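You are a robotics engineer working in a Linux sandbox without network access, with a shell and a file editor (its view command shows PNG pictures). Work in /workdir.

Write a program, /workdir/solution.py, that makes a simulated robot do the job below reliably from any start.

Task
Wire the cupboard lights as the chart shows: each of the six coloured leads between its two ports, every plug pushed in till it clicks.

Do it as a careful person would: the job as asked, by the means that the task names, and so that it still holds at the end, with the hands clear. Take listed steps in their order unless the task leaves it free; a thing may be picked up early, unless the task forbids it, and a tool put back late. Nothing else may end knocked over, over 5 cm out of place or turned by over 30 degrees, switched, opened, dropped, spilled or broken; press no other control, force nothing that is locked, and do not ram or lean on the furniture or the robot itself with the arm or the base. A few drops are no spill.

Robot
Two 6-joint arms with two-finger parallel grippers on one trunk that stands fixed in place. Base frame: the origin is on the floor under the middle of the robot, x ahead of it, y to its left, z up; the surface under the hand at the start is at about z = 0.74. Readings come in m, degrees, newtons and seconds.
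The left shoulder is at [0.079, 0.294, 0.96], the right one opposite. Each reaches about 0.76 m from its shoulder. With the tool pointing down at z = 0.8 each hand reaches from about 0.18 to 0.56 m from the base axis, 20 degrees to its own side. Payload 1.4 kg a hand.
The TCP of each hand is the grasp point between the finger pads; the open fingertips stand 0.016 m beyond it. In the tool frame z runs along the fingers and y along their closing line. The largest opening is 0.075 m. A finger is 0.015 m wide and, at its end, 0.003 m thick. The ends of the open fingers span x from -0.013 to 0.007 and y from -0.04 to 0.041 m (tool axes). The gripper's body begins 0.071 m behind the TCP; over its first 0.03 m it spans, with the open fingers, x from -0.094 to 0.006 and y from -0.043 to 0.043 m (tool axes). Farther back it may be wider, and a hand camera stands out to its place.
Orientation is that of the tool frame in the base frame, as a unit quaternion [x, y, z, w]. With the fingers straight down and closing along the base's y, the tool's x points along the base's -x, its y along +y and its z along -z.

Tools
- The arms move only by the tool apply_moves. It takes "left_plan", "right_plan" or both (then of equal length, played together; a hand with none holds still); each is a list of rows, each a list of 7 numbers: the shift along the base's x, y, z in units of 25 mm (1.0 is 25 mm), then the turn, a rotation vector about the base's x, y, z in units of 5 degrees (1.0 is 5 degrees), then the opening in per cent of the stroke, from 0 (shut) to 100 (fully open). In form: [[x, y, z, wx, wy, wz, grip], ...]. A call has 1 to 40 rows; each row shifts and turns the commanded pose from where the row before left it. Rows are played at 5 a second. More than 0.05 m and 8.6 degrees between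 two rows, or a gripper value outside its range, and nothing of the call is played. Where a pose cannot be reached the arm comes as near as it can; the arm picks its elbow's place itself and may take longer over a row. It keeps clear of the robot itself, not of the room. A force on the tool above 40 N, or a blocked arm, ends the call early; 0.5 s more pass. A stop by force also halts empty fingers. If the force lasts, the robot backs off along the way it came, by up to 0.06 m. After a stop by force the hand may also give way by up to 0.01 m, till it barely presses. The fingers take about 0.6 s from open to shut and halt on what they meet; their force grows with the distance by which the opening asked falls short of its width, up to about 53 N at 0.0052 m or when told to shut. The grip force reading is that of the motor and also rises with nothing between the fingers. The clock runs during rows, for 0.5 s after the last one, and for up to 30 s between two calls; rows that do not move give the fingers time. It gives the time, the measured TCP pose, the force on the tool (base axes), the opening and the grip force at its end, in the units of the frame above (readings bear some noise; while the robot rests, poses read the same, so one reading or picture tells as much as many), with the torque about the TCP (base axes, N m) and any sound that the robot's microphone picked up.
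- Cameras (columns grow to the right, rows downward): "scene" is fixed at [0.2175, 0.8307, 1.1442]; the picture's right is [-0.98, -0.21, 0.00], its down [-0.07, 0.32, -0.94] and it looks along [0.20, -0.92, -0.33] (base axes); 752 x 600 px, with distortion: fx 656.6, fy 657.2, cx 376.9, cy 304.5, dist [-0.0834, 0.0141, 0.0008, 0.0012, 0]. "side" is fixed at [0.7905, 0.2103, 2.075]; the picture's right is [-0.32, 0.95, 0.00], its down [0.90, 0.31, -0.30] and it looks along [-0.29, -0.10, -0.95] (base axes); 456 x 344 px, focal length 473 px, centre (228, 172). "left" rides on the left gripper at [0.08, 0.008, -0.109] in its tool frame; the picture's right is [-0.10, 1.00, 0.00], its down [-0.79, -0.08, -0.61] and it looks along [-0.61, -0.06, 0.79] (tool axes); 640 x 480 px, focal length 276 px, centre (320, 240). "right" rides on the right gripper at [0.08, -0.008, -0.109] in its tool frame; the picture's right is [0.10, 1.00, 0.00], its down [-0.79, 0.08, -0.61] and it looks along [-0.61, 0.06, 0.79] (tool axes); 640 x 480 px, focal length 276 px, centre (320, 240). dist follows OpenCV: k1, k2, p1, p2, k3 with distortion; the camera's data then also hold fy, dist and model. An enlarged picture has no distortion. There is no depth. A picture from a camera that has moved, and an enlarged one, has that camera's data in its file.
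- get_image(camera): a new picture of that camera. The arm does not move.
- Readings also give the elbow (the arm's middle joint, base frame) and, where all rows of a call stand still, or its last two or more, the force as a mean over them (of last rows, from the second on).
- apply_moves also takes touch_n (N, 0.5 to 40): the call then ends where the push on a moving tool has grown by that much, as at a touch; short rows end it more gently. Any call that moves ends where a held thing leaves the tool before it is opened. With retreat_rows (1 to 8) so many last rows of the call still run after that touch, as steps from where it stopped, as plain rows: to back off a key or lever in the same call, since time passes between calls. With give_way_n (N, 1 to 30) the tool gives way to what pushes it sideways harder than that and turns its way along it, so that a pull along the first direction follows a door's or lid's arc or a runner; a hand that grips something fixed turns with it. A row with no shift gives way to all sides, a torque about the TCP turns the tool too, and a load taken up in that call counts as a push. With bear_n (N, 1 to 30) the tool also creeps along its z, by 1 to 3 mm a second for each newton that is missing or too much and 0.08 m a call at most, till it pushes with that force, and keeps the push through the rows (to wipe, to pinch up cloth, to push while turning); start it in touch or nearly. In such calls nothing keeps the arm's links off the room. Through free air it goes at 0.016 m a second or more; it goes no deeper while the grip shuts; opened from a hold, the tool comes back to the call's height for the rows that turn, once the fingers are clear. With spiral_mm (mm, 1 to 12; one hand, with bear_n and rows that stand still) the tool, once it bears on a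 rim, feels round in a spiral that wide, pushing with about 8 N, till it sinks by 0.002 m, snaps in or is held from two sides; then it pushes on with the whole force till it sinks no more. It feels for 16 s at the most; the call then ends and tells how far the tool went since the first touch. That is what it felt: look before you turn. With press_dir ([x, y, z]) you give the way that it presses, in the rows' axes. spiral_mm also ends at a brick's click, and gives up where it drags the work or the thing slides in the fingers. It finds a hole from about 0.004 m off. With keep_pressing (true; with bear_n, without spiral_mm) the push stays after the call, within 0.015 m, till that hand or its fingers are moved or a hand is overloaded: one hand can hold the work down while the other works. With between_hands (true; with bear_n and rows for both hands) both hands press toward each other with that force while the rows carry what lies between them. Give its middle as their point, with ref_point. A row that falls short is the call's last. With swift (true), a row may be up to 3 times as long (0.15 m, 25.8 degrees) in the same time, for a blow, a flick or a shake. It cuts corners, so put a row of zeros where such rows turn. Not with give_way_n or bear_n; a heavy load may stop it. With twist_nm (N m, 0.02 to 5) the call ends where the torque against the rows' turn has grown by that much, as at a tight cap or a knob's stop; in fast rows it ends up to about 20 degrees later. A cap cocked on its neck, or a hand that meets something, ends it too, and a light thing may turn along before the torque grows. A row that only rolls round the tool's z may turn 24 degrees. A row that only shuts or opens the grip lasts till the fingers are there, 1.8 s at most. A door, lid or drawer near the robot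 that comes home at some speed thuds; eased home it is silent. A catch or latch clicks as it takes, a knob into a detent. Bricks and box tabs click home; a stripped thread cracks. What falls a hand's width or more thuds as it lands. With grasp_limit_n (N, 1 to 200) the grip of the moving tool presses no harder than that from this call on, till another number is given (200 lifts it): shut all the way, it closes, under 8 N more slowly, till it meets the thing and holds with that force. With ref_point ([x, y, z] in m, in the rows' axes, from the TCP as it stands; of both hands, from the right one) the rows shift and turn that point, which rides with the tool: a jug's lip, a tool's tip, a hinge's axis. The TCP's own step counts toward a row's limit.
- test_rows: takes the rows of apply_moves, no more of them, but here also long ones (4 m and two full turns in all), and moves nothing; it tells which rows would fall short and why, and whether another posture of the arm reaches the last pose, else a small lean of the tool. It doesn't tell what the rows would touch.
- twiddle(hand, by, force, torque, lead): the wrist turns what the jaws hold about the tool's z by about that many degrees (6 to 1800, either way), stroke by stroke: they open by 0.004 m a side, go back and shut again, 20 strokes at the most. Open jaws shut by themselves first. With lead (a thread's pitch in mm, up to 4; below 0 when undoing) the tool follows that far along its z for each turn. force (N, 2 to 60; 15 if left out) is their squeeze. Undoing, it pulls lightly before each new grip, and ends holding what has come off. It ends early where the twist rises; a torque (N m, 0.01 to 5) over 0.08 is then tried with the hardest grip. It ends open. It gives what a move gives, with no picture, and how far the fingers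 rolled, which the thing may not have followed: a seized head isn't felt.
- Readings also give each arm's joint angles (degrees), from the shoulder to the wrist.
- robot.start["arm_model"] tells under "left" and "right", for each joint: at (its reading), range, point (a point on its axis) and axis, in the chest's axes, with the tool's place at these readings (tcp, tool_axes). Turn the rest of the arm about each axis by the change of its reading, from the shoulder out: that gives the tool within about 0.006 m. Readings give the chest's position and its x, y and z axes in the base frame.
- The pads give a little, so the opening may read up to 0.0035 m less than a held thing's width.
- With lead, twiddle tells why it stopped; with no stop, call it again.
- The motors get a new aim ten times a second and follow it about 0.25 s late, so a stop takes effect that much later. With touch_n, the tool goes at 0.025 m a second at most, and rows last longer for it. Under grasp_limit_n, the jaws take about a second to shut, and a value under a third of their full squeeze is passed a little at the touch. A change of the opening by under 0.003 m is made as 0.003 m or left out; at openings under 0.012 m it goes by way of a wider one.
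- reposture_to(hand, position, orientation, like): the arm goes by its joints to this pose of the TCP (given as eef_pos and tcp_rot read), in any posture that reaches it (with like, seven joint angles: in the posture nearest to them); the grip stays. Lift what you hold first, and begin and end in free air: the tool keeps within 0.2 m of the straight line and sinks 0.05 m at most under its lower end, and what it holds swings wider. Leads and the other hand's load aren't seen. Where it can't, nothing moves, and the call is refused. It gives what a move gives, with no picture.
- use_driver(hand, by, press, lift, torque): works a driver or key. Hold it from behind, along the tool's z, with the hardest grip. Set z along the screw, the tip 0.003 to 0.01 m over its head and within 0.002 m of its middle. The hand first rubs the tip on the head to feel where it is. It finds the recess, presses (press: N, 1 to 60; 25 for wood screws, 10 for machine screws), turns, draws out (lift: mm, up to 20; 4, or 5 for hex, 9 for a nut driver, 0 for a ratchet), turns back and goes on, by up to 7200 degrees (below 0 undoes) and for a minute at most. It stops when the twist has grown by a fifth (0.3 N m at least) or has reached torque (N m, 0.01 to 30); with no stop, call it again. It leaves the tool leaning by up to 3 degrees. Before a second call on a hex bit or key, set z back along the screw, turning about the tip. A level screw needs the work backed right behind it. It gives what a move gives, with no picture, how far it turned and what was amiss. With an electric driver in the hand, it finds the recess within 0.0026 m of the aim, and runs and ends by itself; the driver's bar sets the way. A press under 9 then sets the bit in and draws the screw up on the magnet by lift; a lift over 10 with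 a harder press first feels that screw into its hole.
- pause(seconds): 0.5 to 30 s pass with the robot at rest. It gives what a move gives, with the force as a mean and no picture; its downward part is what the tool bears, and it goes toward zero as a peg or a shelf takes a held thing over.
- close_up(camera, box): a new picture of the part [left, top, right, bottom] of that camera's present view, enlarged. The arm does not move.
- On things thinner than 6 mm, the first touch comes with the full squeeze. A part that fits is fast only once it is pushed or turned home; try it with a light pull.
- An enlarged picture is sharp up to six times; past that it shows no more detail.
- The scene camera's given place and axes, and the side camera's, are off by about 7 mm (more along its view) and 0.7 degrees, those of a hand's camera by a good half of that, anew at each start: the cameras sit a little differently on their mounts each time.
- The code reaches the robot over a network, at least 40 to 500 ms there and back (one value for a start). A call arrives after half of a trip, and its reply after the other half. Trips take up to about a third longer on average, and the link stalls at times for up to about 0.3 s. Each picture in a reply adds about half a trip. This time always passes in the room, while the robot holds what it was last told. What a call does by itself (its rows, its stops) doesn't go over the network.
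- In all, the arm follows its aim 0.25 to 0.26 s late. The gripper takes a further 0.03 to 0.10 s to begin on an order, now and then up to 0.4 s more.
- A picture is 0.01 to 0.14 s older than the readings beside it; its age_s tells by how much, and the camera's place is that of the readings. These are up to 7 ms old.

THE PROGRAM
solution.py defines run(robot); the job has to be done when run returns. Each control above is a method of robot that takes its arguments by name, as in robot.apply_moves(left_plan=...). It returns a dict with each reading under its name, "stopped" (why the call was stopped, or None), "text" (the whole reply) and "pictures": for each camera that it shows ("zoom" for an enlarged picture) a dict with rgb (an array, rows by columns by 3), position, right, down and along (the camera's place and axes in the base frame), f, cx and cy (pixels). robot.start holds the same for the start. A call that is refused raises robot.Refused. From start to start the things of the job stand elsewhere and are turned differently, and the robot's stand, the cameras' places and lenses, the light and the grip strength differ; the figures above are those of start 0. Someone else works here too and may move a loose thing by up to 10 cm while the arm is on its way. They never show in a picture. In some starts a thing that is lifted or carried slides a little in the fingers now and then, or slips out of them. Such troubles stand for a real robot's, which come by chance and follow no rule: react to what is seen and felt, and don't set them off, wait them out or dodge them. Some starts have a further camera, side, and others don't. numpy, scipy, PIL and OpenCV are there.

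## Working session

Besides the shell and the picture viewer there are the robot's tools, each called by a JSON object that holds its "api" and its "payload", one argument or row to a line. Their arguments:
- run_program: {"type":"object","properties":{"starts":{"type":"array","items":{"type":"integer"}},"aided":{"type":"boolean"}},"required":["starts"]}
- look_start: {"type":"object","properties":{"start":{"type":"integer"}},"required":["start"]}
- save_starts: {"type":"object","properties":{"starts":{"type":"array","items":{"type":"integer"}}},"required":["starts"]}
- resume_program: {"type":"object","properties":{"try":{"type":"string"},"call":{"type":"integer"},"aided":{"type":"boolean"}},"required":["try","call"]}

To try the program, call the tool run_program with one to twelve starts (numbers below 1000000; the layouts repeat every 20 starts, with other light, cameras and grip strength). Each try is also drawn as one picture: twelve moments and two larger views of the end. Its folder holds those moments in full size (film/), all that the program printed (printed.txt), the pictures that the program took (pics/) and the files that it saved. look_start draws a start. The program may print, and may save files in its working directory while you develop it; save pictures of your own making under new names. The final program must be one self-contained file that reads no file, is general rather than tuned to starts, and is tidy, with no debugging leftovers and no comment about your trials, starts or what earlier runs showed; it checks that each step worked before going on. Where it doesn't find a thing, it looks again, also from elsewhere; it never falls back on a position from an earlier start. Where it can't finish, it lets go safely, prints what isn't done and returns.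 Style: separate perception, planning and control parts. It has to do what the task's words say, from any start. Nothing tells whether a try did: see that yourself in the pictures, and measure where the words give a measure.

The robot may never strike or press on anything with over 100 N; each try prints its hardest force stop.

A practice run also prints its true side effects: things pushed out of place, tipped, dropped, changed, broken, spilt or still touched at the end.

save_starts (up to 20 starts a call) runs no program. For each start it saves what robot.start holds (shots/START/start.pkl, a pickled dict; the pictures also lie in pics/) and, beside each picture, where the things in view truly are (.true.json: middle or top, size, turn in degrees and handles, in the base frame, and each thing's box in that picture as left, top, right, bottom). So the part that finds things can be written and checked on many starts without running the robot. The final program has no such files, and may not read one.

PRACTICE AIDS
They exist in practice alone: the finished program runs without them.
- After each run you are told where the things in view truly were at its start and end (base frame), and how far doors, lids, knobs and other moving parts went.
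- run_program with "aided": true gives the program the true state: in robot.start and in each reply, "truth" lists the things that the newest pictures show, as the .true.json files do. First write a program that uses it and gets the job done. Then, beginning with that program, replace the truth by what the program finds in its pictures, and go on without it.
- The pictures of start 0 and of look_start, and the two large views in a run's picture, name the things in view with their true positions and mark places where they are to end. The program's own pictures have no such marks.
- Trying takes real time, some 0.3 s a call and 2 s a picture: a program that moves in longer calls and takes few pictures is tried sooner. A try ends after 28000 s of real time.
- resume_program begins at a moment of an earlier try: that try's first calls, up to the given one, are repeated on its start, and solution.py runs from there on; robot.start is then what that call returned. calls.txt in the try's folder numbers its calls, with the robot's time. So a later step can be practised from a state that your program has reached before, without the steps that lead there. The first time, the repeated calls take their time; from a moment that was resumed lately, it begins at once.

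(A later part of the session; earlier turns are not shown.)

```bash
cd /workdir && cat src/20_ports.py src/30_plugs.py src/35_fingers.py
```

```text
# --------------------------------------------------------------------------------------
# Perception: ports
# --------------------------------------------------------------------------------------
FACE_STEP = 0.0004      # size of a pixel in pictures rectified onto the devices' fronts
PORT_PATCH = 17         # half width of a port's patch, in such pixels
PATCH_RADII = FACE_STEP * np.hypot(*np.mgrid[-PORT_PATCH:PORT_PATCH + 1, -PORT_PATCH:PORT_PATCH + 1])


def log_grey(rgb):
    return np.log(cv2.cvtColor(rgb, cv2.COLOR_RGB2GRAY).astype(np.float32) + 8)


def face_points(centre, half_y, half_z):
    """A grid on the devices' front plane, as the robot faces it."""
    rows, columns = np.mgrid[-half_z:half_z + 1, -half_y:half_y + 1]
    return centre - FACE_STEP * np.stack([0 * rows, columns, rows], -1)


def port_response(face, hole_radius):
    """By how much a collar is brighter than the hole in it, at each pixel."""
    weight = np.clip((COLLAR_RADIUS - PATCH_RADII) / 0.0008 + 0.5, 0, 1)
    kernel = np.clip((PATCH_RADII - hole_radius) / 0.0008 + 0.5, 0, 1)
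    kernel = (kernel - np.average(kernel, weights=weight)) * weight
    return cv2.filter2D(face, -1, (2 * kernel / np.abs(kernel).sum()).astype(np.float32))


def roundness(face, row, column):
    """The share of a patch's contrast that is the same in all directions."""
    patch = cv2.getRectSubPix(face, PATCH_RADII.shape, (float(column), float(row)))
    inside = PATCH_RADII < 0.0062
    values, ring = patch[inside], np.round(PATCH_RADII[inside] / FACE_STEP).astype(int)
    profile = np.bincount(ring, values) / np.bincount(ring)
    return 1 - np.var(values - profile[ring]) / (np.var(values) + 1e-6)


def peak_near(response, row, column, reach):
    """The sub-pixel place and height of the highest peak within reach, if there is one."""
    window = response[row - reach:row + reach + 1, column - reach:column + reach + 1]
    r, c = np.unravel_index(window.argmax(), window.shape)
    if min(r, c) == 0 or max(r, c) == 2 * reach:
        return None
    shift = [0.5 * (a - b) / min(a - 2 * window[r, c] + b, -1e-9)
             for a, b in ((window[r - 1, c], window[r + 1, c]), (window[r, c - 1], window[r, c + 1]))]
    return row - reach + r + shift[0], column - reach + c + shift[1], window[r, c]


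def track_ports(view, ports, doubt):
    """The pixels of those of these empty ports that show within `doubt` of where expected."""
    grey = log_grey(view.rgb)
    reach = int(doubt / FACE_STEP)
    half = reach + PORT_PATCH + 1
    found = {}
    for port in ports:
        sight = PORTS[port] - view.pose.p
        scale = view.f * unit(sight)[0] / np.linalg.norm(sight)
        if scale < 420 or not view.covers(view.project(PORTS[port]), 0.007 * scale):
            continue
        face = sample(grey, view.project(face_points(PORTS[port], half, half)))
        peak = peak_near(port_response(face, HOLE_RADIUS[port]), half, half, reach)
        if peak and peak[2] > 0.2 and roundness(face, peak[0], peak[1]) > 0.75:
            found[port] = view.project(PORTS[port] - FACE_STEP * np.array([0, peak[1] - half, peak[0] - half]))
    return found


def port_candidates(view):
    """Pixels of everything that looks like a port near the board's supposed front."""
    pixels = view.project(face_points(np.array([0, view.pose.p[1], PORT_HEIGHT]), 900, 170))
    face = sample(log_grey(view.rgb), pixels)
    response = np.maximum(port_response(face, 0.002), port_response(face, 0.003))
    peaks = (response == ndimage.maximum_filter(response, 15)) & (response > 0.2) & view.covers(pixels, 6)
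    rated = [(roundness(face, r, c), r, c) for r, c in zip(*np.nonzero(peaks))]
    return np.array([pixels[r, c] for rating, r, c in sorted(rated, reverse=True)[:30] if rating > 0.55])


def identify_ports(view):
    """Pick the row of ports out of a picture by its spacing, knowing its place only roughly."""
    pixels = port_candidates(view)
    if len(pixels) < 5:
        return {}
    rays, along = unit(view.rays(pixels)), -PORTS[:, 1]
    rows = set()
    for a, b in itertools.combinations(rays, 2):
        row = np.abs(rays @ unit(np.cross(a, b))) < 2.0 / view.f
        if row.sum() >= 5:
            rows.add(tuple(np.flatnonzero(row)))
    best, best_score = {}, 0.0
    for row, yaw in itertools.product(map(np.array, rows), np.arange(-30, 30.1, 1.0)):
        local = rays[row] @ heading(yaw)
        spread = -local[:, 1] / local[:, 0]
        i, j = np.nonzero(spread[None] > spread[:, None] + 0.25)
        k, m = np.triu_indices(len(along), 2)
        distance = (along[m] - along[k])[None] / (spread[j] - spread[i])[:, None]
        offset = along[k][None] - distance * spread[i][:, None]
        sensible = np.abs(distance + view.pose.p[0]) < 0.11
        if not sensible.any():
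            continue
        placed = distance[sensible][:, None] * spread + offset[sensible][:, None]
        misses = np.abs(placed[:, :, None] - along)
        scores = np.exp(-(misses.min(1) / 0.002) ** 2).sum(1)
        if scores.max() > best_score:
            best_score, miss = scores.max(), misses[scores.argmax()]
            best = {port: pixels[row[miss[:, port].argmin()]]
                    for port in range(len(along)) if miss[:, port].min() < 0.003}
    return best if best_score > 5.2 else {}


# --------------------------------------------------------------------------------------
# Perception: leads and plugs
# A plug's frame has its origin in the middle of the body and its x along the pin.
# --------------------------------------------------------------------------------------
def circle(x, radius, count=16):
    angles = np.arange(count) * 2 * np.pi / count
    return np.c_[np.full(count, x), radius * np.cos(angles), radius * np.sin(angles)]


def rounded_box(size, radius):
    directions = unit(np.array([d for d in itertools.product((0, 1), repeat=3) if any(d)], float))
    corner = np.array(size) / 2 - radius + radius * directions
    return np.vstack([corner * signs for signs in itertools.product((-1, 1), repeat=3)])


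BODY_POINTS = rounded_box((BODY_LENGTH, BODY_WIDTH, BODY_WIDTH), BODY_ROUNDING)
SLEEVE_END = -BODY_LENGTH / 2 - SLEEVE_LENGTH
SLEEVE_POINTS = np.vstack([circle(-BODY_LENGTH / 2, SLEEVE_RADII[0]), circle(SLEEVE_END, SLEEVE_RADII[1])])
TAIL_POINTS = np.vstack([circle(SLEEVE_END, CORD_RADIUS), circle(SLEEVE_END - 0.012, CORD_RADIUS)])


def pin_tip(colour):
    return np.array([BODY_LENGTH / 2 + PIN_LENGTH[colour], 0.0, 0.0])


def lying_plug(x, y, yaw):
    return Pose(heading(yaw), np.array([x, y, BODY_WIDTH / 2]))


def fill_hull(image, pixels, value=1):
    hull = cv2.convexHull(np.round(np.clip(pixels - 0.5, -5e4, 5e4) * 16).astype(np.int32))
    cv2.fillConvexPoly(image, hull, value, shift=4)


def hand_mask(view, tool, gap, margin):
    """The pixels that the hand itself takes up, widened by a margin in metres."""
    mask = np.zeros(view.rgb.shape[:2], np.uint8)
    for side in (-1, 1):
        fill_hull(mask, view.project(tool((FINGER_HULL + [0, gap / 2, 0]) * [1, side, 1])))
    body = itertools.product((0.006, -0.09), (-0.075, 0.075), (HAND_BODY_DEPTH, -0.085))
    fill_hull(mask, view.project(tool(list(body))))
    return cv2.distanceTransform(1 - mask, cv2.DIST_L2, 3) <= margin * view.f / 0.14


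def shade_and_chroma(rgb):
    logs = np.log(rgb.astype(np.float32) + 4)
    return np.stack([logs.mean(-1), logs[..., 0] - logs[..., 1], logs[..., 2] - logs[..., 1]], -1)


def table_colour(view, hidden):
    """Shade and chroma of the lit table top in front of the board, or None if it is hidden."""
    x, y = np.meshgrid(np.arange(-0.25, -0.01, 0.002), np.arange(-0.65, 0.02, 0.002))
    pixels = view.project(np.stack([x, y, 0 * x], -1))
    seen = view.covers(pixels) & (sample(hidden.astype(np.uint8), pixels) == 0)
    colours = shade_and_chroma(sample(view.rgb, pixels))[seen]
    wooden = colours[(np.abs(colours[:, 1] - 0.2) < 0.22) & (np.abs(colours[:, 2] + 0.38) < 0.28)]
    if len(wooden) < 40:
        return None
    return np.r_[np.percentile(wooden[:, 0], 70), np.median(wooden[:, 1:], axis=0)]


def colour_shares(rgb, table):
    """For each lead, how much of its colour each pixel has, from 0 to 1."""
    relative = shade_and_chroma(rgb) - table.astype(np.float32)
    shade, chroma = relative[..., 0], relative[..., 1:]
    strength = np.linalg.norm(chroma, axis=-1)
    shares = {}
    for colour, nominal in CHROMA.items():
        size = float(np.hypot(*nominal))
        along = chroma @ (np.float32(nominal) / size)
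        if colour == "black":
            darkness = np.clip((-shade - 0.45 + 1.2 * np.minimum(along, 0.3)) / 0.7, 0, 1)
            shares[colour] = darkness * np.clip((0.62 - strength) / 0.15, 0, 1) * np.clip((-shade - 0.3) / 0.3, 0, 1)
        else:
            hue = np.clip((along / (strength + 1e-6) - 0.87) / 0.06, 0, 1)
            shares[colour] = hue * np.clip((along / size - 0.2) / 0.45, 0, 1) * np.clip((shade + 2.2) / 0.4, 0, 1)
    plain = 1 - np.max([share for colour, share in shares.items() if colour != "black"], axis=0)
    shares["black"] *= plain
    return shares


class TableMap:
    """What one picture shows of the leads, as seen from above."""
    STEP = 0.001
    ORIGIN = np.array([-0.46, -0.88])
    SHAPE = (455, 1130)
    LEVEL = 0.005

    def __init__(self, view, hidden, table):
        self.view = view
        points = self.point(*np.indices(self.SHAPE))
        pixels = view.project(points)
        self.seen = view.covers(pixels, 2) & (sample(hidden.astype(np.uint8), pixels) == 0)
        self.picture_shares = colour_shares(view.rgb, table)
        self.shares = {colour: sample(share, pixels) * self.seen for colour, share in self.picture_shares.items()}

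    @classmethod
    def point(cls, row, column):
        return np.stack([cls.ORIGIN[0] + cls.STEP * row, cls.ORIGIN[1] + cls.STEP * column,
                         cls.LEVEL + 0.0 * row], -1)

    @classmethod
    def cell(cls, points):
        return (points[..., :2] - cls.ORIGIN) / cls.STEP

    def plugs(self, colour):
        """Plugs of this colour that lie on the table, as (rating, pose), the best first."""
        share = self.shares[colour]
        disc = cv2.getStructuringElement(cv2.MORPH_ELLIPSE, (13, 13)).astype(np.float32)
        solid = cv2.GaussianBlur(cv2.filter2D(share, -1, disc / disc.sum()), (0, 0), 3)
        wide = cv2.blur(share, (41, 41))
        peaks = (solid == ndimage.maximum_filter(solid, 13)) & (solid > 0.5) & (wide < 0.6)
        cells = sorted(zip(*np.nonzero(peaks)), key=lambda cell: wide[cell] - solid[cell])[:14]
        found = []
        for rating, pose in sorted((self._match(share, *cell) for cell in cells), key=lambda m: -m[0]):
            if all(np.linalg.norm(pose.p - other.p) > 0.013 for _, other in found):
                found.append((rating, pose))
        return found

    def _match(self, share, row, column, half=44, reach=8):
        """The lying plug near a cell whose outline best fits the colour there."""
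        size = (2 * (half + reach) + 1,) * 2
        patch = cv2.getRectSubPix(share, size, (float(column), float(row)))
        seen = cv2.getRectSubPix(self.seen.astype(np.float32), size, (float(column), float(row)))
        centre = self.point(row, column)
        best = (-1.0, None)
        for yaw in range(-180, 180, 10):
            pose = lying_plug(centre[0], centre[1], yaw)
            inside, tail = np.zeros((2, 2 * half + 1, 2 * half + 1), np.uint8)
            for image, part in ((inside, BODY_POINTS), (inside, SLEEVE_POINTS), (tail, TAIL_POINTS)):
                cells = self.cell(self.view.on_plane(self.view.project(pose(part)), 2, self.LEVEL))
                fill_hull(image, (cells - [row, column] + half + 0.5)[:, ::-1])
            around = (cv2.distanceTransform(1 - inside, cv2.DIST_L2, 3) < 5) & (inside == 0) & (tail == 0)
            inside = np.float32(inside | tail)
            rating = (cv2.matchTemplate(patch, inside / inside.sum(), cv2.TM_CCORR)
                      - cv2.matchTemplate(patch + 0.3 * (1 - seen), np.float32(around / around.sum()), cv2.TM_CCORR))
            r, c = np.unravel_index(rating.argmax(), rating.shape)
            if rating[r, c] > best[0]:
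                best = (float(rating[r, c]), pose.shifted(self.STEP * np.array([r - reach, c - reach, 0])))
        return best


def outline(view, pose, spacing):
    """Points on a plug's visible outline: their places in the plug, pixels and outward normals."""
    parts = [(points, view.project(pose(points))) for points in (BODY_POINTS, SLEEVE_POINTS, TAIL_POINTS)]
    orders = [cv2.convexHull(pixels.astype(np.float32), returnPoints=False).ravel() for _, pixels in parts]
    places, normals = [], []
    for index, (points, pixels) in enumerate(parts[:2]):
        order = orders[index]
        others = [parts[i][1][orders[i]].astype(np.float32) for i in range(3) if i != index]
        for a, b in zip(order, np.roll(order, -1)):
            edge = pixels[b] - pixels[a]
            count = int(round(np.linalg.norm(edge) / spacing))
            for share in (np.arange(count) + 0.5) / max(count, 1):
                normal = unit(np.array([edge[1], -edge[0]]))
                normal *= np.sign(normal @ (pixels[a] - pixels.mean(0)))
                probe = pixels[a] + share * edge + spacing * normal
                if all(cv2.pointPolygonTest(other, tuple(map(float, probe)), True) < -spacing for other in others):
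                    places.append(points[a] + share * (points[b] - points[a]))
                    normals.append(normal)
    places = np.array(places)
    return places, view.project(pose(places)), np.array(normals)


def edge_offsets(logs, share, pixels, normals, reach, width):
    """How far out along each normal the lead's colour ends, and how clear that edge is."""
    step = max(0.5, width / 4)
    span, count = int(round(width / step)), int(np.ceil(reach / step))
    offsets = np.arange(-count - span, count + span + 1) * step
    lines = pixels[:, None] + offsets[None, :, None] * normals[:, None]
    colours, own = sample(logs, lines), sample(share, lines, outside=np.nan)
    ramp = np.r_[np.linspace(0.3, 1, span), 0, -np.linspace(1, 0.3, span)]
    contrast = np.linalg.norm(ndimage.correlate1d(colours, ramp / np.abs(ramp).sum() * 2, axis=1), axis=-1)
    flank = np.r_[np.ones(span), 0, -np.ones(span)] / span
    ending = np.nan_to_num(ndimage.correlate1d(own, flank, axis=1))
    clarity = (np.clip(ending, 0, 1) * np.sqrt(contrast))[:, span:-span]
    best = clarity.argmax(1)
    rows = np.arange(len(pixels))
    a, b, c = (clarity[rows, np.clip(best + k, 0, 2 * count)] for k in (-1, 0, 1))
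    fraction = 0.5 * (a - c) / np.minimum(a - 2 * b + c, -1e-6)
    clear = np.where((best > 0) & (best < 2 * count), np.clip((b - 0.12) / 0.25, 0, 1), 0)
    return (best - count + fraction) * step, clear


def fit_plug(view, share, prior, doubt, reaches=(0.004, 0.003, 0.002, 0.001, 0.001)):
    """Fit a plug's outline to a picture.

    `doubt` holds the prior's uncertainty along and about the plug's own axes. Returns the
    pose and the share of the outline that lies on an edge of the lead's colour.
    """
    logs = np.log(view.rgb.astype(np.float32) + 8)
    scale = view.f / np.linalg.norm(prior.p - view.pose.p)
    pose, state, support = prior, np.zeros(6), 0.0
    for reach in reaches:
        places, pixels, normals = outline(view, pose, 0.001 * scale)
        offsets, clear = edge_offsets(logs, share, pixels, normals, reach * scale, max(1.5, 0.0007 * scale))
        by_point = -np.einsum("nk,nkj->nj", normals, view.pixel_jacobian(pose(places)).reshape(-1, 2, 6)[..., :3])
        by_point = by_point @ prior.R / scale
        jacobian = np.c_[by_point, np.cross(places @ (prior.R.T @ pose.R).T, by_point)]
        step, tolerance = np.zeros(6), max(reach / 3, 0.5 / scale)
        for _ in range(4):
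            miss = offsets / scale - jacobian @ step
            weight = clear / (1 + (miss / tolerance) ** 2) ** 2 / 0.0004 ** 2
            step = np.linalg.solve((jacobian.T * weight) @ jacobian + np.diag(doubt ** -2.0),
                                   jacobian.T @ (weight * offsets / scale) - state / doubt ** 2)
        state = state + step
        pose = prior @ Pose(turn(state[3:]), state[:3])
        support = float(np.mean((clear > 0.3) & (np.abs(miss) < max(0.0006, 0.8 / scale))))
    return pose, support


# --------------------------------------------------------------------------------------
# Perception: the fingertips
# --------------------------------------------------------------------------------------
def finger_apexes(view, tool, gap, backgrounds):
    """The pixels of both fingertips, or None. The brightest of several pictures leaves only
    the fingers dark."""
    brightest = np.max([cv2.GaussianBlur(log_grey(rgb), (0, 0), 0.5) for rgb in backgrounds], axis=0)
    step, apexes = 0.0002, []
    rows, columns = np.mgrid[-80:141, -90:91] * step
    for side in (-1, 1):
        apex = tool((FINGER_APEX + [0, gap / 2, 0]) * [1, side, 1])
        across = tool.R[:, 1]
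        down = unit(np.cross(apex - view.pose.p, across))
        down *= np.sign(down @ view.pose.R[:, 1])
        pixels = view.project(apex + columns[..., None] * across + rows[..., None] * down)
        patch = np.exp(sample(brightest, pixels))
        dark, light = np.percentile(patch[-60:], 10), np.median(patch[:50])
        if light < 1.8 * dark:
            return None
        labels, _ = ndimage.label(ndimage.binary_opening(patch < 0.55 * dark + 0.45 * light, np.ones((5, 5))))
        touching = labels[-1][labels[-1] > 0]
        if not len(touching):
            return None
        finger = labels == np.bincount(touching).argmax()
        top = finger.any(1).argmax()
        if top == 0 or top > 160 or not 0.003 < step * finger[top + 20].sum() < 0.009:
            return None
        column = np.nonzero(finger[top + 3:top + 10])[1].mean()
        apexes.append(view.project(apex + (column - 90) * step * across + (top - 80.5) * step * down))
    return np.array(apexes)


def seat_shift(view, tool, gap, apexes):
    """The shift of the camera, in the tool's axes, that puts the fingertips at these pixels."""
    points = tool((FINGER_APEX + [0, gap / 2, 0]) * [[1, -1, 1], [1, 1, 1]])
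    across = [np.eye(3) - np.outer(ray, ray) for ray in unit(view.rays(apexes))]
    camera = np.linalg.solve(sum(across), sum(a @ point for a, point in zip(across, points)))
    return tool.R.T @ (camera - view.pose.p)
```

```bash
cd /workdir && cat src/40_calib.py src/60_control.py tail_exp.py dev.py mont.py
```

```text
# --------------------------------------------------------------------------------------
# Calibration
# --------------------------------------------------------------------------------------
class Calibration:
    """Where one hand and its camera truly are in the board frame, given the joint readings.

    The unknowns are an offset for each joint, the camera's seat on the hand and the board's
    place. They are fitted to all sightings of ports; what is left over at the latest
    sighting is kept as a local correction.
    """
    OFFSETS, SEAT, BOARD = slice(0, 6), slice(6, 12), slice(12, 16)
    LOCAL_DOUBT = np.r_[[0.0008] * 3, np.radians([0.2] * 3)]
    PIXEL_DOUBT = 0.3 / 276

    def __init__(self, chain, given_seat):
        self.chain, self.given_seat = chain, given_seat
        self.prior = np.r_[np.zeros(12), 0.57, 0.31, TABLE_Z, 0.0]
        self.doubt = np.r_[np.radians([1.0, 1.5, 1.5, 2.5, 2.5, 2.5]), [0.005] * 3, np.radians([0.4] * 3),
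                           0.1, 0.2, 0.004, 0.3]
        self.state = self.prior.copy()
        self.sightings = []
        self.local = np.zeros(6)

    @property
    def board(self):
        """The board frame in the base frame."""
        x, y, z, yaw = self.state[self.BOARD]
        return Pose(turn([0, 0, yaw]), np.array([x, y, z]))

    @property
    def seat(self):
        """The camera in the tool frame; its errors turn it about the fingertips."""
        shift, rotation = self.state[6:9], turn(self.state[9:12])
        pivot = FINGER_APEX * [1, 0, 1]
        return Pose(rotation, pivot + shift - rotation @ pivot) @ self.given_seat

    def tool(self, q):
        return self.board.inverse() @ self.chain.forward(q + self.state[self.OFFSETS] + self.local)[0]

    def camera(self, q):
        return self.tool(q) @ self.seat

    def jacobian(self, q):
        """The tool's Jacobian in the board's axes."""
        return np.kron(np.eye(2), self.board.R.T) @ self.chain.forward(q + self.state[self.OFFSETS])[1]

    def joints(self, tool, near):
        """The joint readings at which the tool has this pose."""
        offsets = self.state[self.OFFSETS] + self.local
        return self.chain.inverse(self.board @ tool, near + offsets) - offsets

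    def set_seat(self, shift):
        self.prior[6:9] = self.state[6:9] = shift
        self.doubt[6:9] = 0.0004

    def add(self, view, pixels):
        """Take in a sighting of ports, {port: pixel}, and put the view at its fitted pose."""
        flat = (np.array(list(pixels.values())) - view.centre) / view.f
        self.sightings.append((view.q, PORTS[list(pixels)], flat))
        for _ in range(8):
            normal = np.diag(self.doubt ** -2.0)
            gradient = normal @ (self.prior - self.state)
            for sighting in self.sightings:
                miss, by_state, _, covariance = self._linearise(*sighting)
                weighed = np.linalg.solve(covariance, np.c_[by_state, miss])
                trust = 1 / (1 + max(0.0, miss @ weighed[:, -1] / len(miss) - 3) / 10) if len(self.sightings) > 4 else 1
                normal += trust * by_state.T @ weighed[:, :-1]
                gradient += trust * by_state.T @ weighed[:, -1]
            step = np.linalg.solve(normal, gradient)
            self.state += step
            if np.abs(step).max() < 1e-3:
                break
        miss, _, by_nudge, covariance = self._linearise(*self.sightings[-1])
        nudge = self.LOCAL_DOUBT ** 2 * (by_nudge.T @ np.linalg.solve(covariance, miss))
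        self.local = np.zeros(6)
        tool = self.camera(view.q).nudged(nudge) @ self.seat.inverse()
        self.local = np.linalg.solve(self.jacobian(view.q), self.tool(view.q).twist_to(tool))
        view.pose = self.camera(view.q)

    def _linearise(self, q, points, flat):
        tool = self.board.inverse() @ self.chain.forward(q + self.state[self.OFFSETS])[0]
        view = View(None, 1.0, np.zeros(2), q, tool @ self.seat)
        camera, none, up = view.pose.p, np.zeros((3, 3)), np.array([0.0, 0.0, 1.0])
        by_joints = self.jacobian(q)
        by_joints[:3] -= skew(camera - tool.p) @ by_joints[3:]
        lever = skew(camera - tool(FINGER_APEX * [1, 0, 1]))
        by_seat = np.block([[tool.R, -lever @ tool.R], [none, tool.R]])
        by_board = np.c_[np.r_[-self.board.R.T, none], np.r_[-np.cross(up, camera), -up]]
        by_nudge = view.pixel_jacobian(points)
        miss = (flat - view.project(points)).ravel()
        covariance = (by_nudge * self.LOCAL_DOUBT ** 2) @ by_nudge.T + self.PIXEL_DOUBT ** 2 * np.eye(len(miss))
        return miss, by_nudge @ np.hstack([by_joints, by_seat, by_board]), by_nudge, covariance


# --------------------------------------------------------------------------------------
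# Control
# --------------------------------------------------------------------------------------
def camera_pose(picture):
    axes = np.array([picture["right"], picture["down"], picture["along"]], float).T
    return Pose(turn(rotvec_of(axes)), np.array(picture["position"], float))


class Arm:
    """One arm, moved and seen in the board frame."""
    SHAKE = np.radians([0.5, 1.3, 1.2, -1.0, 0.7, 0.7])
    FADING = (1.15, -1.1, -1.05, 1.0, 0.95, -0.9, -0.85, 0.8, 0.75, -0.7, -0.65, 0.55, 0.5, -0.4, 0.0)

    def __init__(self, robot, side):
        self.robot, self.side = robot, side
        self.sign = 1 if side == "left" else -1
        self.chain = Chain(robot.start, side)
        self.calibration = Calibration(self.chain, self.chain.tool.inverse() @ camera_pose(robot.start["pictures"][side]))
        self.q = self.chain.home.copy()
        self.aim = self.q.copy()
        self.opening = STROKE
        self.stiction = np.radians([[0.25, 0.7, 0.55, 0.4, 0.4, 0.35]] * 2)
        self._take(robot.start)

    def _take(self, reply):
        self.reply = reply
        pose = Pose(Rotation.from_quat(reply[self.side + "_tcp_rot"]).as_matrix(), np.array(reply[self.side + "_eef_pos"]))
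        self.q = self.chain.inverse(pose, np.radians(reply[self.side + "_joint angles"])[Chain.JOINTS])
        self.gap = reply[self.side + "_finger_gap"]

    @property
    def tool(self):
        return self.calibration.tool(self.q)

    def look(self, at=None, zoom=1.0):
        """A picture from the hand's camera, enlarged around a point if one is given."""
        if at is None:
            picture = self.robot.get_image(camera=self.side)["pictures"][self.side]
        else:
            whole = self.view_of(self.robot.start["pictures"][self.side], self.q)
            half = whole.centre / zoom
            middle = np.clip(whole.project(at), half, 2 * whole.centre - half)
            box = [int(round(v)) for v in (*(middle - half), *(middle + half))]
            picture = self.robot.close_up(camera=self.side, box=box)["pictures"]["zoom"]
        self.q = self.chain.inverse(camera_pose(picture) @ self.calibration.given_seat.inverse(), self.q)
        return self.view_of(picture, self.q)

    def view_of(self, picture, q):
        return View(np.ascontiguousarray(picture["rgb"]), picture["f"], np.array([picture["cx"], picture["cy"]], float),
                    q, self.calibration.camera(q))

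    def play(self, aims, **options):
        """Send the joints' aims, one for each row, in as few calls as they fit in."""
        grip = float(np.clip(100 * self.opening / STROKE, 0, 100))
        for first in range(0, len(aims), 40):
            poses = [self.chain.forward(q)[0] for q in [self.aim] + list(aims[first:first + 40])]
            twists = [a.twist_to(b) for a, b in zip(poses, poses[1:])]
            rows = [[*map(float, t[:3] / 0.025), *map(float, np.degrees(t[3:]) / 5), grip] for t in twists]
            self._take(self.robot.apply_moves(**{self.side + "_plan": rows}, **options))
            self.aim = aims[first:first + 40][-1].copy()
            if self.reply["stopped"]:
                return False
        return True

    def path(self, goals, step):
        """Joint aims along straight lines through the goals, at most `step` apart."""
        aims, q = [], self.aim
        start = self.calibration.tool(q)
        for goal in goals:
            twist = start.twist_to(goal)
            count = int(np.ceil(max(np.linalg.norm(twist[:3]) / step, np.linalg.norm(twist[3:]) / np.radians(7), 1e-6)))
            for share in np.arange(1, count + 1) / count:
                q = self.calibration.joints(start.nudged(share * twist), q)
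                aims.append(q)
            start = goal
        return aims

    def move(self, *goals, step=0.03, settle=False):
        """Go through the goals. Settling shakes the joints ever less, which ends their sticking."""
        aims = self.path(goals, step)
        if settle:
            aims += [aims[-1] + share * self.SHAKE for share in self.FADING]
        return self.play(aims + [aims[-1]])

    def grip(self, opening, rows=1):
        self.opening = opening
        return self.play([self.aim] * rows)

import pickle
LOG=[]
np.set_printoptions(precision=4,suppress=True,linewidth=200)
def keep(tag,**kw): LOG.append(dict(tag=tag,**{k:(dict(v.__dict__,pose=(v.pose.R,v.pose.p)) if isinstance(v,View) else (v.R,v.p) if isinstance(v,Pose) else v) for k,v in kw.items()}))
def survey(arm):
    cal=arm.calibration;views=[arm.view_of(arm.robot.start['pictures'][arm.side],arm.q)]
    mid=-0.3145;sg=arm.sign
    for i,(x,y,z,yaw,pitch) in enumerate(((-.14,.10,.13,0,45),(-.13,-.04,.13,-10,45),(-.08,.05,.09,15,40),(-.07,.22,.08,0,30),(-.09,.15,.16,-20,15),(-.17,.2,.11,-10,30))):
        arm.move(Pose(tool_axes(yaw*sg,pitch),np.array([x,mid+sg*y,z])))
        cal.local[:]=0
        v=arm.look();views.append(v)
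        px=track_ports(v,range(12),0.012) if cal.sightings else identify_ports(v)
        print(arm.side,i,list(px))
        if px: cal.add(v,px);keep('survey',v=v,px=px,side=arm.side)
    print('ring seat',cal.state[6:9]*1e3)
    tool=cal.tool(v.q);ap=finger_apexes(v,tool,0.075,[w.rgb for w in views]);sh=cal.state[6:9]+seat_shift(v,tool,0.075,ap);print('finger seat',sh*1e3)
    cal.set_seat(sh);cal.add(v,px);print(np.degrees(cal.state[:6]),cal.state[12:])
def show(arm,goal,tag=''):
    t=goal.twist_to(arm.tool);print(tag,'err',(t[:3]*1e3).round(1),np.degrees(t[3:]).round(1),'lag',np.degrees(arm.q-arm.aim).round(1),'F',arm.reply[arm.side+'_ft_force'],'gap',arm.gap,arm.reply['stopped'] or '',[l for l in arm.reply['text'].split('\n') if not l.startswith(('left','right','chest','time'))])
def run(robot):
    try: main(robot)
    finally: pickle.dump(LOG,open('log.pkl','wb'))
def main(robot):
    L,R=Arm(robot,'left'),Arm(robot,'right')
    R.move(Pose(tool_axes(0,0),np.array([-.28,-.6,.25])))
    survey(L);arm=L;cal=arm.calibration
    for colour,idx,port,pitch in (('blue',0,4,25),('black',1,2,30),('red',0,1,20)):
        arm.opening=0
        arm.move(Pose(tool_axes(0,0),np.array([-.18,-.17,.2])));v=arm.look()
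        hid=hand_mask(v,arm.tool,0,0.003);tc=table_colour(v,hid);m=TableMap(v,hid,tc)
        pl=sorted(m.plugs(colour)[:2],key=lambda a:-a[1].p[1])[idx][1]
        held=Pose(tool_axes(0,pitch).T,np.zeros(3))
        def grasp(pl): 
            Rt=tool_axes(pl.yaw,pitch);return Pose(Rt,pl([-0.003,0,0])*[1,1,0]+[0,0,0.001]-Rt@[0.002,0,0.016])
        arm.opening=0.034
        g=grasp(pl);arm.move(g.shifted([0,0,.06]),g.shifted([0,0,.022]),settle=True);show(arm,g.shifted([0,0,.022]),'hover')
        v=arm.look();px=track_ports(v,range(12),0.005);print(list(px))
        if px: cal.add(v,px)
        v=arm.look(pl.p,4);p2,sup=fit_plug(v,colour_shares(v.rgb,tc)[colour],pl,np.array([.004,.004,1e-4,.01,.01,.2]));print('plug',p2.p,p2.yaw,sup,(p2.p-pl.p)*1e3)
        keep('hover',v=v,plug=p2,colour=colour,tool=arm.tool,tc=tc)
        g=grasp(p2);arm.move(g.shifted([0,0,.005]),step=0.005,settle=True);show(arm,g,'low')
        for k in range(3):
            q=cal.joints(g,arm.q);e=q-arm.q;arm.play([(arm.aim+q)/2,q+np.sign(e)*arm.stiction[0]*np.clip(np.abs(e)/np.radians(.15),0,1)]);show(arm,g,'down')
        v=arm.look(p2.p,4);keep('down',v=v,plug=p2,colour=colour,tool=arm.tool,tc=tc)
        arm.grip(0,2);show(arm,g,'shut');held=arm.tool.inverse()@p2
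        v=arm.look(p2.p,4);keep('shut',v=v,plug=p2,colour=colour,tool=arm.tool,tc=tc)
        arm.move(g.shifted([0,0,.03]),step=0.01);show(arm,g,'lift')
        seat=Pose(np.eye(3),PORTS[port]-pin_tip(colour))
        def goal(d): return seat.shifted([d,0,0])@held.inverse()
        arm.move(goal(-.03).shifted([0,0,.005]),goal(-.012),step=0.015,settle=True);show(arm,goal(-.012),'front')
        v=arm.look();px=track_ports(v,range(12),0.005);print(list(px));keep('frontw',v=v,plug=arm.tool@held,colour=colour,tool=arm.tool,tc=tc)
        if px: cal.add(v,px)
        v=arm.look((arm.tool@held).p,4);keep('front',v=v,plug=arm.tool@held,colour=colour,tool=arm.tool,tc=tc)
        sc=robot.start['pictures']['scene'];sv=View(sc['rgb'],sc['f'],np.array([sc['cx'],sc['cy']]),None,camera_pose(sc));c=sv.project(cal.board(PORTS[port]+[-.02,0,0]));box=[int(c[0]-63),int(c[1]-50),int(c[0]+63),int(c[1]+50)]
        robot.close_up(camera='scene',box=box)
        arm.move(goal(-.006),settle=True);show(arm,goal(-.006),'near')
        e=np.linalg.solve(cal.jacobian(arm.q),[1,0,0,0,0,0]);ff=np.sign(e)*arm.stiction[0]*np.clip(np.abs(e)/0.5,0,1)
        for d in (-3,0,3,6,9,12,15,18,22,26,30):
            ok=arm.play([cal.joints(goal(d*1e-3),arm.q)+ff]*2);show(arm,goal(0),'push %d'%d)
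            if 'click' in arm.reply['text'] or not ok: break
        v=arm.look((arm.tool@held).p,4);keep('in',v=v,plug=arm.tool@held,colour=colour,tool=arm.tool,tc=tc)
        robot.close_up(camera='scene',box=box)
        arm.play([arm.q.copy()]*2);show(arm,goal(0),'relax')
        arm.grip(0.026,2);t=arm.tool;arm.move(t.shifted([-.005,0,.03]),t.shifted([-.03,0,.08]),step=.01)
        robot.close_up(camera='scene',box=box)
import pickle,time,sys,glob,json
exec(''.join(open(f).read() for f in sorted(glob.glob('src/[0-9]*.py'))))
from mont import mont
np.set_printoptions(precision=4,suppress=True,linewidth=200)
def campose(p): return Pose(turn(rotvec_of(np.array([p['right'],p['down'],p['along']]).T)),np.array(p['position']))
def draw_plug(im,view,pose,col=(255,255,255),k=1,colour=None):
    for pts in (BODY_POINTS,SLEEVE_POINTS):
        h=cv2.convexHull(np.round((view.project(pose(pts))*k-0.5)*16).astype(np.int32));cv2.polylines(im,[h],True,col,1,cv2.LINE_AA,4)
    if colour:
        t=view.project(pose(pin_tip(colour)-[PIN_RADIUS[colour],0,0]))*k-0.5;r=PIN_RADIUS[colour]*view.f*k/np.linalg.norm(pose(pin_tip(colour))-view.pose.p)
        cv2.circle(im,(int(t[0]*16),int(t[1]*16)),int(r*16),col,1,cv2.LINE_AA,4)
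def mkview(d): return View(d['rgb'],d['f'],d['centre'],d['q'],Pose(*d['pose']))
import sys,cv2,numpy as np
def mont(ims,out,cols=3,w=512):
    o=[]
    for im in ims:
        if isinstance(im,str): im=cv2.imread(im)
        h=int(w*0.75); s=min(w/im.shape[1],h/im.shape[0])
        im=cv2.resize(im,None,fx=s,fy=s,interpolation=cv2.INTER_AREA if s<1 else cv2.INTER_CUBIC)
        c=np.zeros((h,w,3),np.uint8); c[:im.shape[0],:im.shape[1]]=im[:h,:w]; o.append(c)
    while len(o)%cols: o.append(np.zeros_like(o[0]))
    cv2.imwrite(out,np.vstack([np.hstack(o[i:i+cols]) for i in range(0,len(o),cols)]))
if __name__=='__main__':
    mont(sys.argv[4:],sys.argv[1],int(sys.argv[2]),int(sys.argv[3]))
```

View /workdir/start0/pics/000_scene.png

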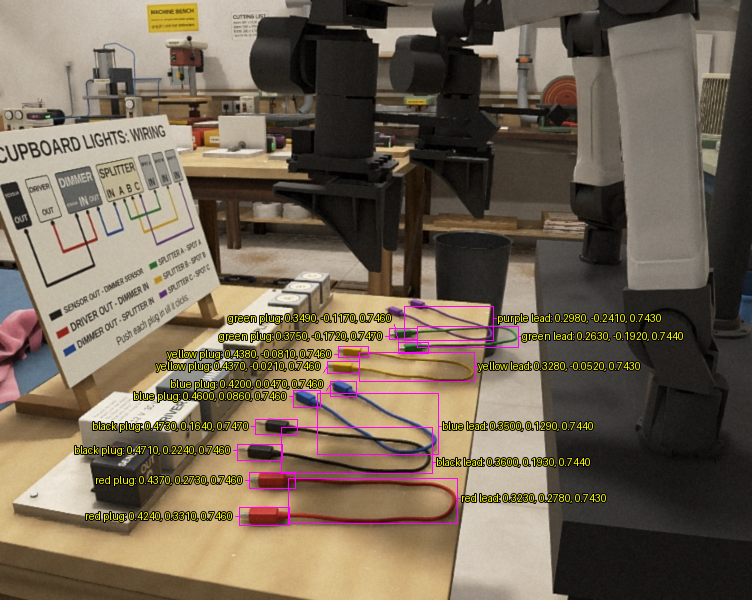

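```bash
cd /workdir && ls runs runs/007_start0 runs/007_start0/* | head -80; cat runs/007_start0/printed.txt | cut -c1-260; ls shots/0 shots/0/pics
```

```text
runs/007_start0/calls.txt
runs/007_start0/film.png
runs/007_start0/log.pkl
runs/007_start0/printed.txt
runs/007_start0/solution.py

runs:
002_start1
003_start0
004_start0
005_start0
005_start3
006_start0
006_start3
007_start0

runs/007_start0:
calls.txt
film
film.png
log.pkl
pics
printed.txt
solution.py

runs/007_start0/film:
00_0s.png
01_13s.png
02_28s.png
03_46s.png
04_57s.png
05_71s.png
06_83s.png
07_94s.png
08_105s.png
09_126s.png
10_145s.png
11_160s.png

runs/007_start0/pics:
000_left.json
000_left.png
000_right.json
000_right.png
000_scene.json
000_scene.png
000_side.json
000_side.png
003_left.json
003_left.png
006_left.json
006_left.png
008_left.json
008_left.png
010_left.json
010_left.png
013_left.json
013_left.png
015_left.json
015_left.png
017_left.json
017_left.png
020_left.json
020_left.png
021_zoom.json
021_zoom.png
027_zoom.json
027_zoom.png
029_zoom.json
029_zoom.png
034_left.json
034_left.png
035_zoom.json
035_zoom.png
036_zoom.json
036_zoom.png
052_zoom.json
052_zoom.png
053_zoom.json
053_zoom.png
left 0 [0, 1, 2, 3, 4, 5, 6, 7, 8, 9, 10]
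left 1 [2, 3, 4, 5, 6, 7, 8, 9, 10]
left 2 [0, 1, 2, 3, 4, 5, 6, 7, 8]
left 3 [0, 1, 3, 4, 5, 6]
left 4 [0, 1, 2, 3, 4]
left 5 [0, 2, 3, 6]
ring seat [ 3.0648  1.5093 -8.1114]
finger seat [-0.9494  0.6111 -5.176 ]
[ 0.0031  0.223   0.183  -2.8373 -1.6102 -1.1926] [ 0.5532  0.3296  0.7373 -0.0101]
hover err [-1.8  0.6 -0.9] [0.2 0.1 0.3] lag [ 0.1 -0.1  0.4 -0.1  0.2  0.3] F [1.5, -1.2, 0.6] gap 0.0341  []
[2, 3, 5]
plug [-0.0826 -0.2474  0.0065] -30.856239589425243 0.7333333333333333 [ 3.3932  2.6343 -0.0111]
low err [ 0.8 -1.2  6.1] [-0.1  0.1  0.2] lag [ 0.1  0.1 -0.5  0.4 -0.   0.3] F [-0.2, -0.9, 0.6] gap 0.0341  []
down err [-0.   0.8  0.3] [ 0.1  0.  -0. ] lag [ 0.  -0.8 -0.5  0.5 -0.1  0.3] F [1.6, -2.4, 0.9] gap 0.0341  []
down err [-0.7 -1.3  0.3] [ 0.1  0.  -0.2] lag [ 0.1 -0.3 -0.   0.5  0.  -0.3] F [-5.2, 3.8, 0.8] gap 0.0341  []
down err [0.3 0.1 0.4] [-0.  -0.   0.2] lag [ 0.2 -0.1 -0.3  0.4  0.2  0. ] F [1.2, 0.1, 0.5] gap 0.0341  []
shut err [0.3 0.3 0.4] [-0.  -0.   0.2] lag [ 0.2 -0.1 -0.2  0.4  0.2  0. ] F [0.0, -0.9, 0.6] gap 0.012  []
lift err [-3.6  1.8 19.3] [0.5 1.1 0.2] lag [-0.   1.4  0.1 -0.2  0.   0.2] F [-0.9, -0.4, -2.1] gap 0.012  []
front err [-1.9  0.  -1.8] [0.1 0.4 0.1] lag [ 0.1  0.1  0.1  0.2 -0.   0.1] F [0.6, -1.1, 0.9] gap 0.012  []
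[1, 2, 3, 4, 5, 6, 7, 8]
near err [-1.   0.  -0.6] [0.1 0.3 0.1] lag [ 0.1  0.1 -0.2  0.4  0.1  0.1] F [0.4, -1.7, -0.1] gap 0.012  []
push -3 err [-4.   0.7 -0.2] [-0.   0.2 -0.2] lag [ 0.2 -0.8  0.8 -0.4  0.1  0.1] F [-0.2, 0.4, -1.2] gap 0.012  []
push 0 err [-1.7  1.  -0.8] [ 0.1  0.4 -0.2] lag [ 0.2 -0.7  0.7 -0.2  0.1  0.2] F [-5.5, 2.2, 0.3] gap 0.012  []
push 3 err [-0.9  1.2  0.1] [ 0.2  0.7 -0.1] lag [ 0.3 -1.   0.9  0.3  0.1  0.3] F [-1.1, 0.4, 1.0] gap 0.012  []
push 6 err [-0.8  1.2  0.1] [ 0.4  1.2 -0.2] lag [ 0.4 -1.1  1.1  0.8  0.2  0.4] F [-6.3, 2.2, 2.0] gap 0.012  []
push 9 err [-0.6  1.2  0.4] [ 0.7  1.8 -0.3] lag [ 0.5 -1.2  1.   1.6  0.2  0.4] F [-7.0, 1.7, 2.1] gap 0.012  []
push 12 err [-0.4  1.1  0.7] [ 0.7  2.4 -0.5] lag [ 0.6 -1.4  1.1  2.2 -0.1  0.4] F [-8.6, 2.0, 3.2] gap 0.012  []
push 15 err [-0.2  1.2  0.9] [ 1.   3.1 -0.7] lag [ 0.7 -1.3  0.8  3.2 -0.2  0.3] F [-8.6, 2.5, 3.7] gap 0.012  []
push 18 err [0.3 1.3 1.2] [ 1.1  3.6 -0.7] lag [ 0.8 -1.4  0.7  3.9 -0.3  0.3] F [-9.8, 2.2, 4.7] gap 0.012  []
push 22 err [0.7 1.3 1.6] [ 1.2  4.3 -1.1] lag [ 0.9 -1.6  1.   4.5 -0.6  0.2] F [-9.9, 1.8, 3.7] gap 0.012  []
push 26 err [0.9 1.4 1.8] [ 1.4  5.  -1. ] lag [ 1.  -1.8  1.1  5.3 -0.6  0.4] F [-11.1, 2.9, 4.6] gap 0.012  []
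push 30 err [1.3 1.6 2.2] [ 1.3  5.7 -1.3] lag [ 1.  -2.1  1.5  5.8 -1.   0.3] F [-11.4, 1.5, 5.4] gap 0.012  []
relax err [-2.3  1.7  2.7] [ 1.5  6.4 -1.6] lag [ 0.1 -0.2  0.3  0.6 -0.2 -0. ] F [1.7, -1.4, -1.0] gap 0.012  []
hover err [ 0.1 -0.   0.2] [ 0.1 -0.1 -0. ] lag [ 0.  -0.   0.  -0.1  0.1 -0. ] F [-0.2, 0.7, 0.3] gap 0.0341  []
[0, 3, 4, 5, 6, 7]
plug [-0.075  -0.111   0.0065] 0.046563130767088234 0.5466666666666666 [ 3.0069 -0.0405 -0.0024]
low err [-1.7  0.7  3. ] [ 0.2  0.4 -0.1] lag [ 0.   0.2  0.   0.2  0.1 -0.2] F [-1.1, -0.1, 0.1] gap 0.0341  []
down err [-1.2  0.1 -0.3] [0.1 0.3 0.1] lag [ 0.  -0.7 -0.4  0.8  0.2 -0.2] F [-2.1, 1.5, 3.2] gap 0.0338  []
down err [-0.9  0.4 -0.1] [0.1 0.3 0.1] lag [ 0.   0.  -0.4  0.9  0.1  0.3] F [-0.8, -0.5, 2.4] gap 0.0341  []
down err [-1.   0.3 -0.2] [0.1 0.2 0.1] lag [-0.  -0.  -0.5  0.7  0.1  0.2] F [1.5, -1.0, 2.5] gap 0.0338  []
shut err [-1.   0.1 -0.2] [-0.2  0.3  0.1] lag [-0.1  0.  -0.6  0.8 -0.2  0.3] F [0.9, -0.2, -0.2] gap 0.012  []
lift err [-4.3  1.7 22.7] [0.1 1.2 0.2] lag [-0.2  0.9  0.2  0.1 -0.1  0.1] F [-0.5, -0.4, -2.2] gap 0.012  []
front err [-2.3  1.4 -3. ] [0.  0.4 0. ] lag [-0.1  0.1  0.5 -0.3 -0.1 -0.1] F [0.4, -0.3, -1.3] gap 0.012  []
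[0, 1, 2, 4, 5, 6, 7]
near err [-2.9  1.8 -1.6] [0.2 0.6 0.1] lag [-0.1 -0.   0.2  0.4  0.  -0. ] F [0.7, -0.2, -1.2] gap 0.012  []
push -3 err [-4.3  2.   1.3] [ 0.3  0.2 -0.1] lag [ 0.1 -1.   0.7  0.1  0.3  0. ] F [-4.3, 1.3, 0.8] gap 0.012  []
push 0 err [-4.3  1.7  0.5] [ 0.3  0.8 -0.2] lag [ 0.2 -1.1  0.8  0.6  0.2  0.1] F [-5.4, -0.4, 0.5] gap 0.012  []
push 3 err [-3.8  2.8 -3.1] [ 0.4  1.4 -0.1] lag [ 0.1 -0.8  1.1  0.6  0.1  0.2] F [-5.8, -0.3, 0.0] gap 0.012  []
push 6 err [-3.7  2.9 -4.3] [ 0.5  2.1 -0.1] lag [ 0.2 -0.7  1.   1.3  0.1  0.3] F [-5.1, 1.5, 1.6] gap 0.012  []
push 9 err [-3.5  3.  -4.8] [ 0.6  2.7 -0.2] lag [ 0.3 -0.8  1.1  1.9  0.   0.2] F [-7.0, 0.5, 0.2] gap 0.012  []
push 12 err [-3.   3.2 -6.5] [ 0.8  3.4 -0.3] lag [ 0.3 -0.6  1.   2.5 -0.1  0.2] F [-5.7, 0.9, 1.1] gap 0.012  []
push 15 err [-3.   3.3 -7.6] [ 0.8  4.1 -0.3] lag [ 0.3 -0.6  1.1  3.1 -0.2  0.3] F [-7.8, 1.5, 0.8] gap 0.012  []
push 18 err [-2.9  3.3 -8.2] [ 1.   4.6 -0.4] lag [ 0.5 -0.7  1.3  3.6 -0.1  0.3] F [-6.0, 0.4, 1.5] gap 0.012  []
push 22 err [-2.4  3.3 -9.5] [ 1.   5.4 -0.5] lag [ 0.5 -0.7  1.4  4.3 -0.3  0.4] F [-8.1, -0.1, 0.6] gap 0.012  []
push 26 err [ -2.3   3.5 -10.9] [ 1.2  6.2 -0.7] lag [ 0.6 -0.7  1.5  4.9 -0.4  0.3] F [-8.2, 0.3, 0.9] gap 0.012  []
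push 30 err [ -1.7   3.9 -12.1] [ 1.2  7.1 -0.8] lag [ 0.5 -0.6  1.5  5.8 -0.7  0.2] F [-10.0, 1.4, 1.8] gap 0.012  []
relax err [ -3.9   3.9 -12.1] [ 1.3  7.5 -1. ] lag [ 0.  -0.   0.1  0.4 -0.1 -0.1] F [0.3, -0.3, -0.9] gap 0.012  []
hover err [-0.5  1.2 -0.2] [0.1 0.3 0.3] lag [-0.1  0.1 -0.2  0.3  0.2  0.1] F [2.0, 0.5, -0.3] gap 0.0341  []
[0, 2, 3, 4]
plug [-0.1176 -0.0037  0.0065] 11.099349190224055 0.7530864197530864 [ 3.4234  2.2868 -0.0083]
low err [0.3 0.6 5. ] [-0.   0.1  0. ] lag [-0.1  0.1 -0.2  0.2 -0.  -0. ] F [-0.7, 0.3, -0.8] gap 0.0341  []
down err [ 0.1 -0.8  0.9] [ 0.   0.  -0.2] lag [ 0.  -0.8 -0.6  0.6  0.  -0.1] F [0.1, 0.4, 2.9] gap 0.0341  []
down err [-0.   0.9  0.1] [-0.   0.1  0.2] lag [ 0.1 -0.6 -0.3  0.6  0.1 -0.1] F [-1.4, -0.8, 2.3] gap 0.0341  []
down err [ 0.2 -0.5  0.2] [ 0.   0.  -0.2] lag [-0.1  0.2 -0.6  0.5 -0.  -0.1] F [0.2, 0.1, -0.2] gap 0.0341  []
shut err [ 0.2 -0.4  0.2] [ 0.   0.  -0.1] lag [-0.2  0.2 -0.6  0.5 -0.   0. ] F [0.5, -0.5, 0.8] gap 0.012  []
lift err [-3.9  0.5 23.7] [0.  0.9 0.1] lag [-0.1  0.9  0.3 -0.2  0.1 -0. ] F [1.7, 0.4, -3.0] gap 0.012  []
front err [ 0.2  1.5 -0.1] [0.2 0.  0.3] lag [-0.1  0.  -0.1  0.   0.2  0.1] F [-4.7, 0.6, 0.5] gap 0.012  []
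[0, 1, 2, 3, 4]
near err [0.6 0.5 1.4] [0.  0.1 0.2] lag [-0.1 -0.  -0.4  0.5  0.   0.1] F [-0.4, -0.4, 0.5] gap 0.012  []
push -3 err [-4.1  1.1 -1.5] [0.1 0.4 0.4] lag [ 0.  -0.5  0.4 -0.1  0.2  0.4] F [-4.2, 0.2, 0.7] gap 0.012  []
push 0 err [-1.9  1.3 -1.7] [0.1 0.5 0.4] lag [ 0.  -0.5  0.5 -0.   0.2  0.4] F [-4.8, 1.1, 1.3] gap 0.012  []
push 3 err [-1.8  1.7 -2.2] [0.3 0.9 0. ] lag [ 0.  -0.7  1.1  0.   0.2  0.1] F [-5.2, 0.2, -0.2] gap 0.012  []
push 6 err [-1.5  1.6 -2.7] [0.3 1.6 0.1] lag [ 0.1 -0.7  1.   0.8  0.1  0.1] F [-5.9, -0.5, -0.2] gap 0.012  []
push 9 err [-1.1  1.5 -4.2] [ 0.4  2.3 -0. ] lag [ 0.1 -0.5  0.9  1.3  0.2  0.1] F [-5.6, 0.4, 0.3] gap 0.012  []
push 12 err [-1.   1.4 -5. ] [ 0.5  2.7 -0. ] lag [ 0.2 -0.6  1.3  1.6  0.3  0.2] F [-6.8, -0.3, 0.3] gap 0.012  []
push 15 err [-0.7  1.5 -5.1] [ 0.6  3.7 -0.1] lag [ 0.2 -0.4  0.8  2.8  0.3  0.1] F [-6.8, 0.7, 0.6] gap 0.012  []
push 18 err [-0.5  1.6 -5.5] [ 0.6  4.  -0.1] lag [ 0.2 -0.6  1.3  2.8  0.3  0.1] F [-7.4, 0.3, 0.6] gap 0.012  []
push 22 err [-0.2  1.4 -6.6] [ 0.7  4.8 -0. ] lag [ 0.3 -0.6  1.4  3.5  0.3  0.2] F [-8.5, -0.2, 1.6] gap 0.012  []
push 26 err [ 0.2  1.9 -7.8] [ 0.7  5.7 -0.1] lag [ 0.3 -0.5  1.4  4.3  0.2  0.1] F [-8.1, 0.1, 1.2] gap 0.012  []
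push 30 err [ 0.4  2.2 -8. ] [ 0.7  6.5 -0.3] lag [ 0.2 -0.6  1.6  5.   0.1  0. ] F [-9.9, -0.8, 2.0] gap 0.012  []
relax err [-1.9  2.3 -7.6] [ 0.8  7.1 -0.4] lag [ 0.  -0.  -0.   0.6 -0.1  0. ] F [-2.6, -0.3, 0.9] gap 0.012  []
shots/0:
pics
start.pkl

shots/0/pics:
000_left.json
000_left.png
000_left.true.json
000_right.json
000_right.png
000_right.true.json
000_scene.json
000_scene.png
000_scene.true.json
000_side.json
000_side.png
000_side.true.json
```

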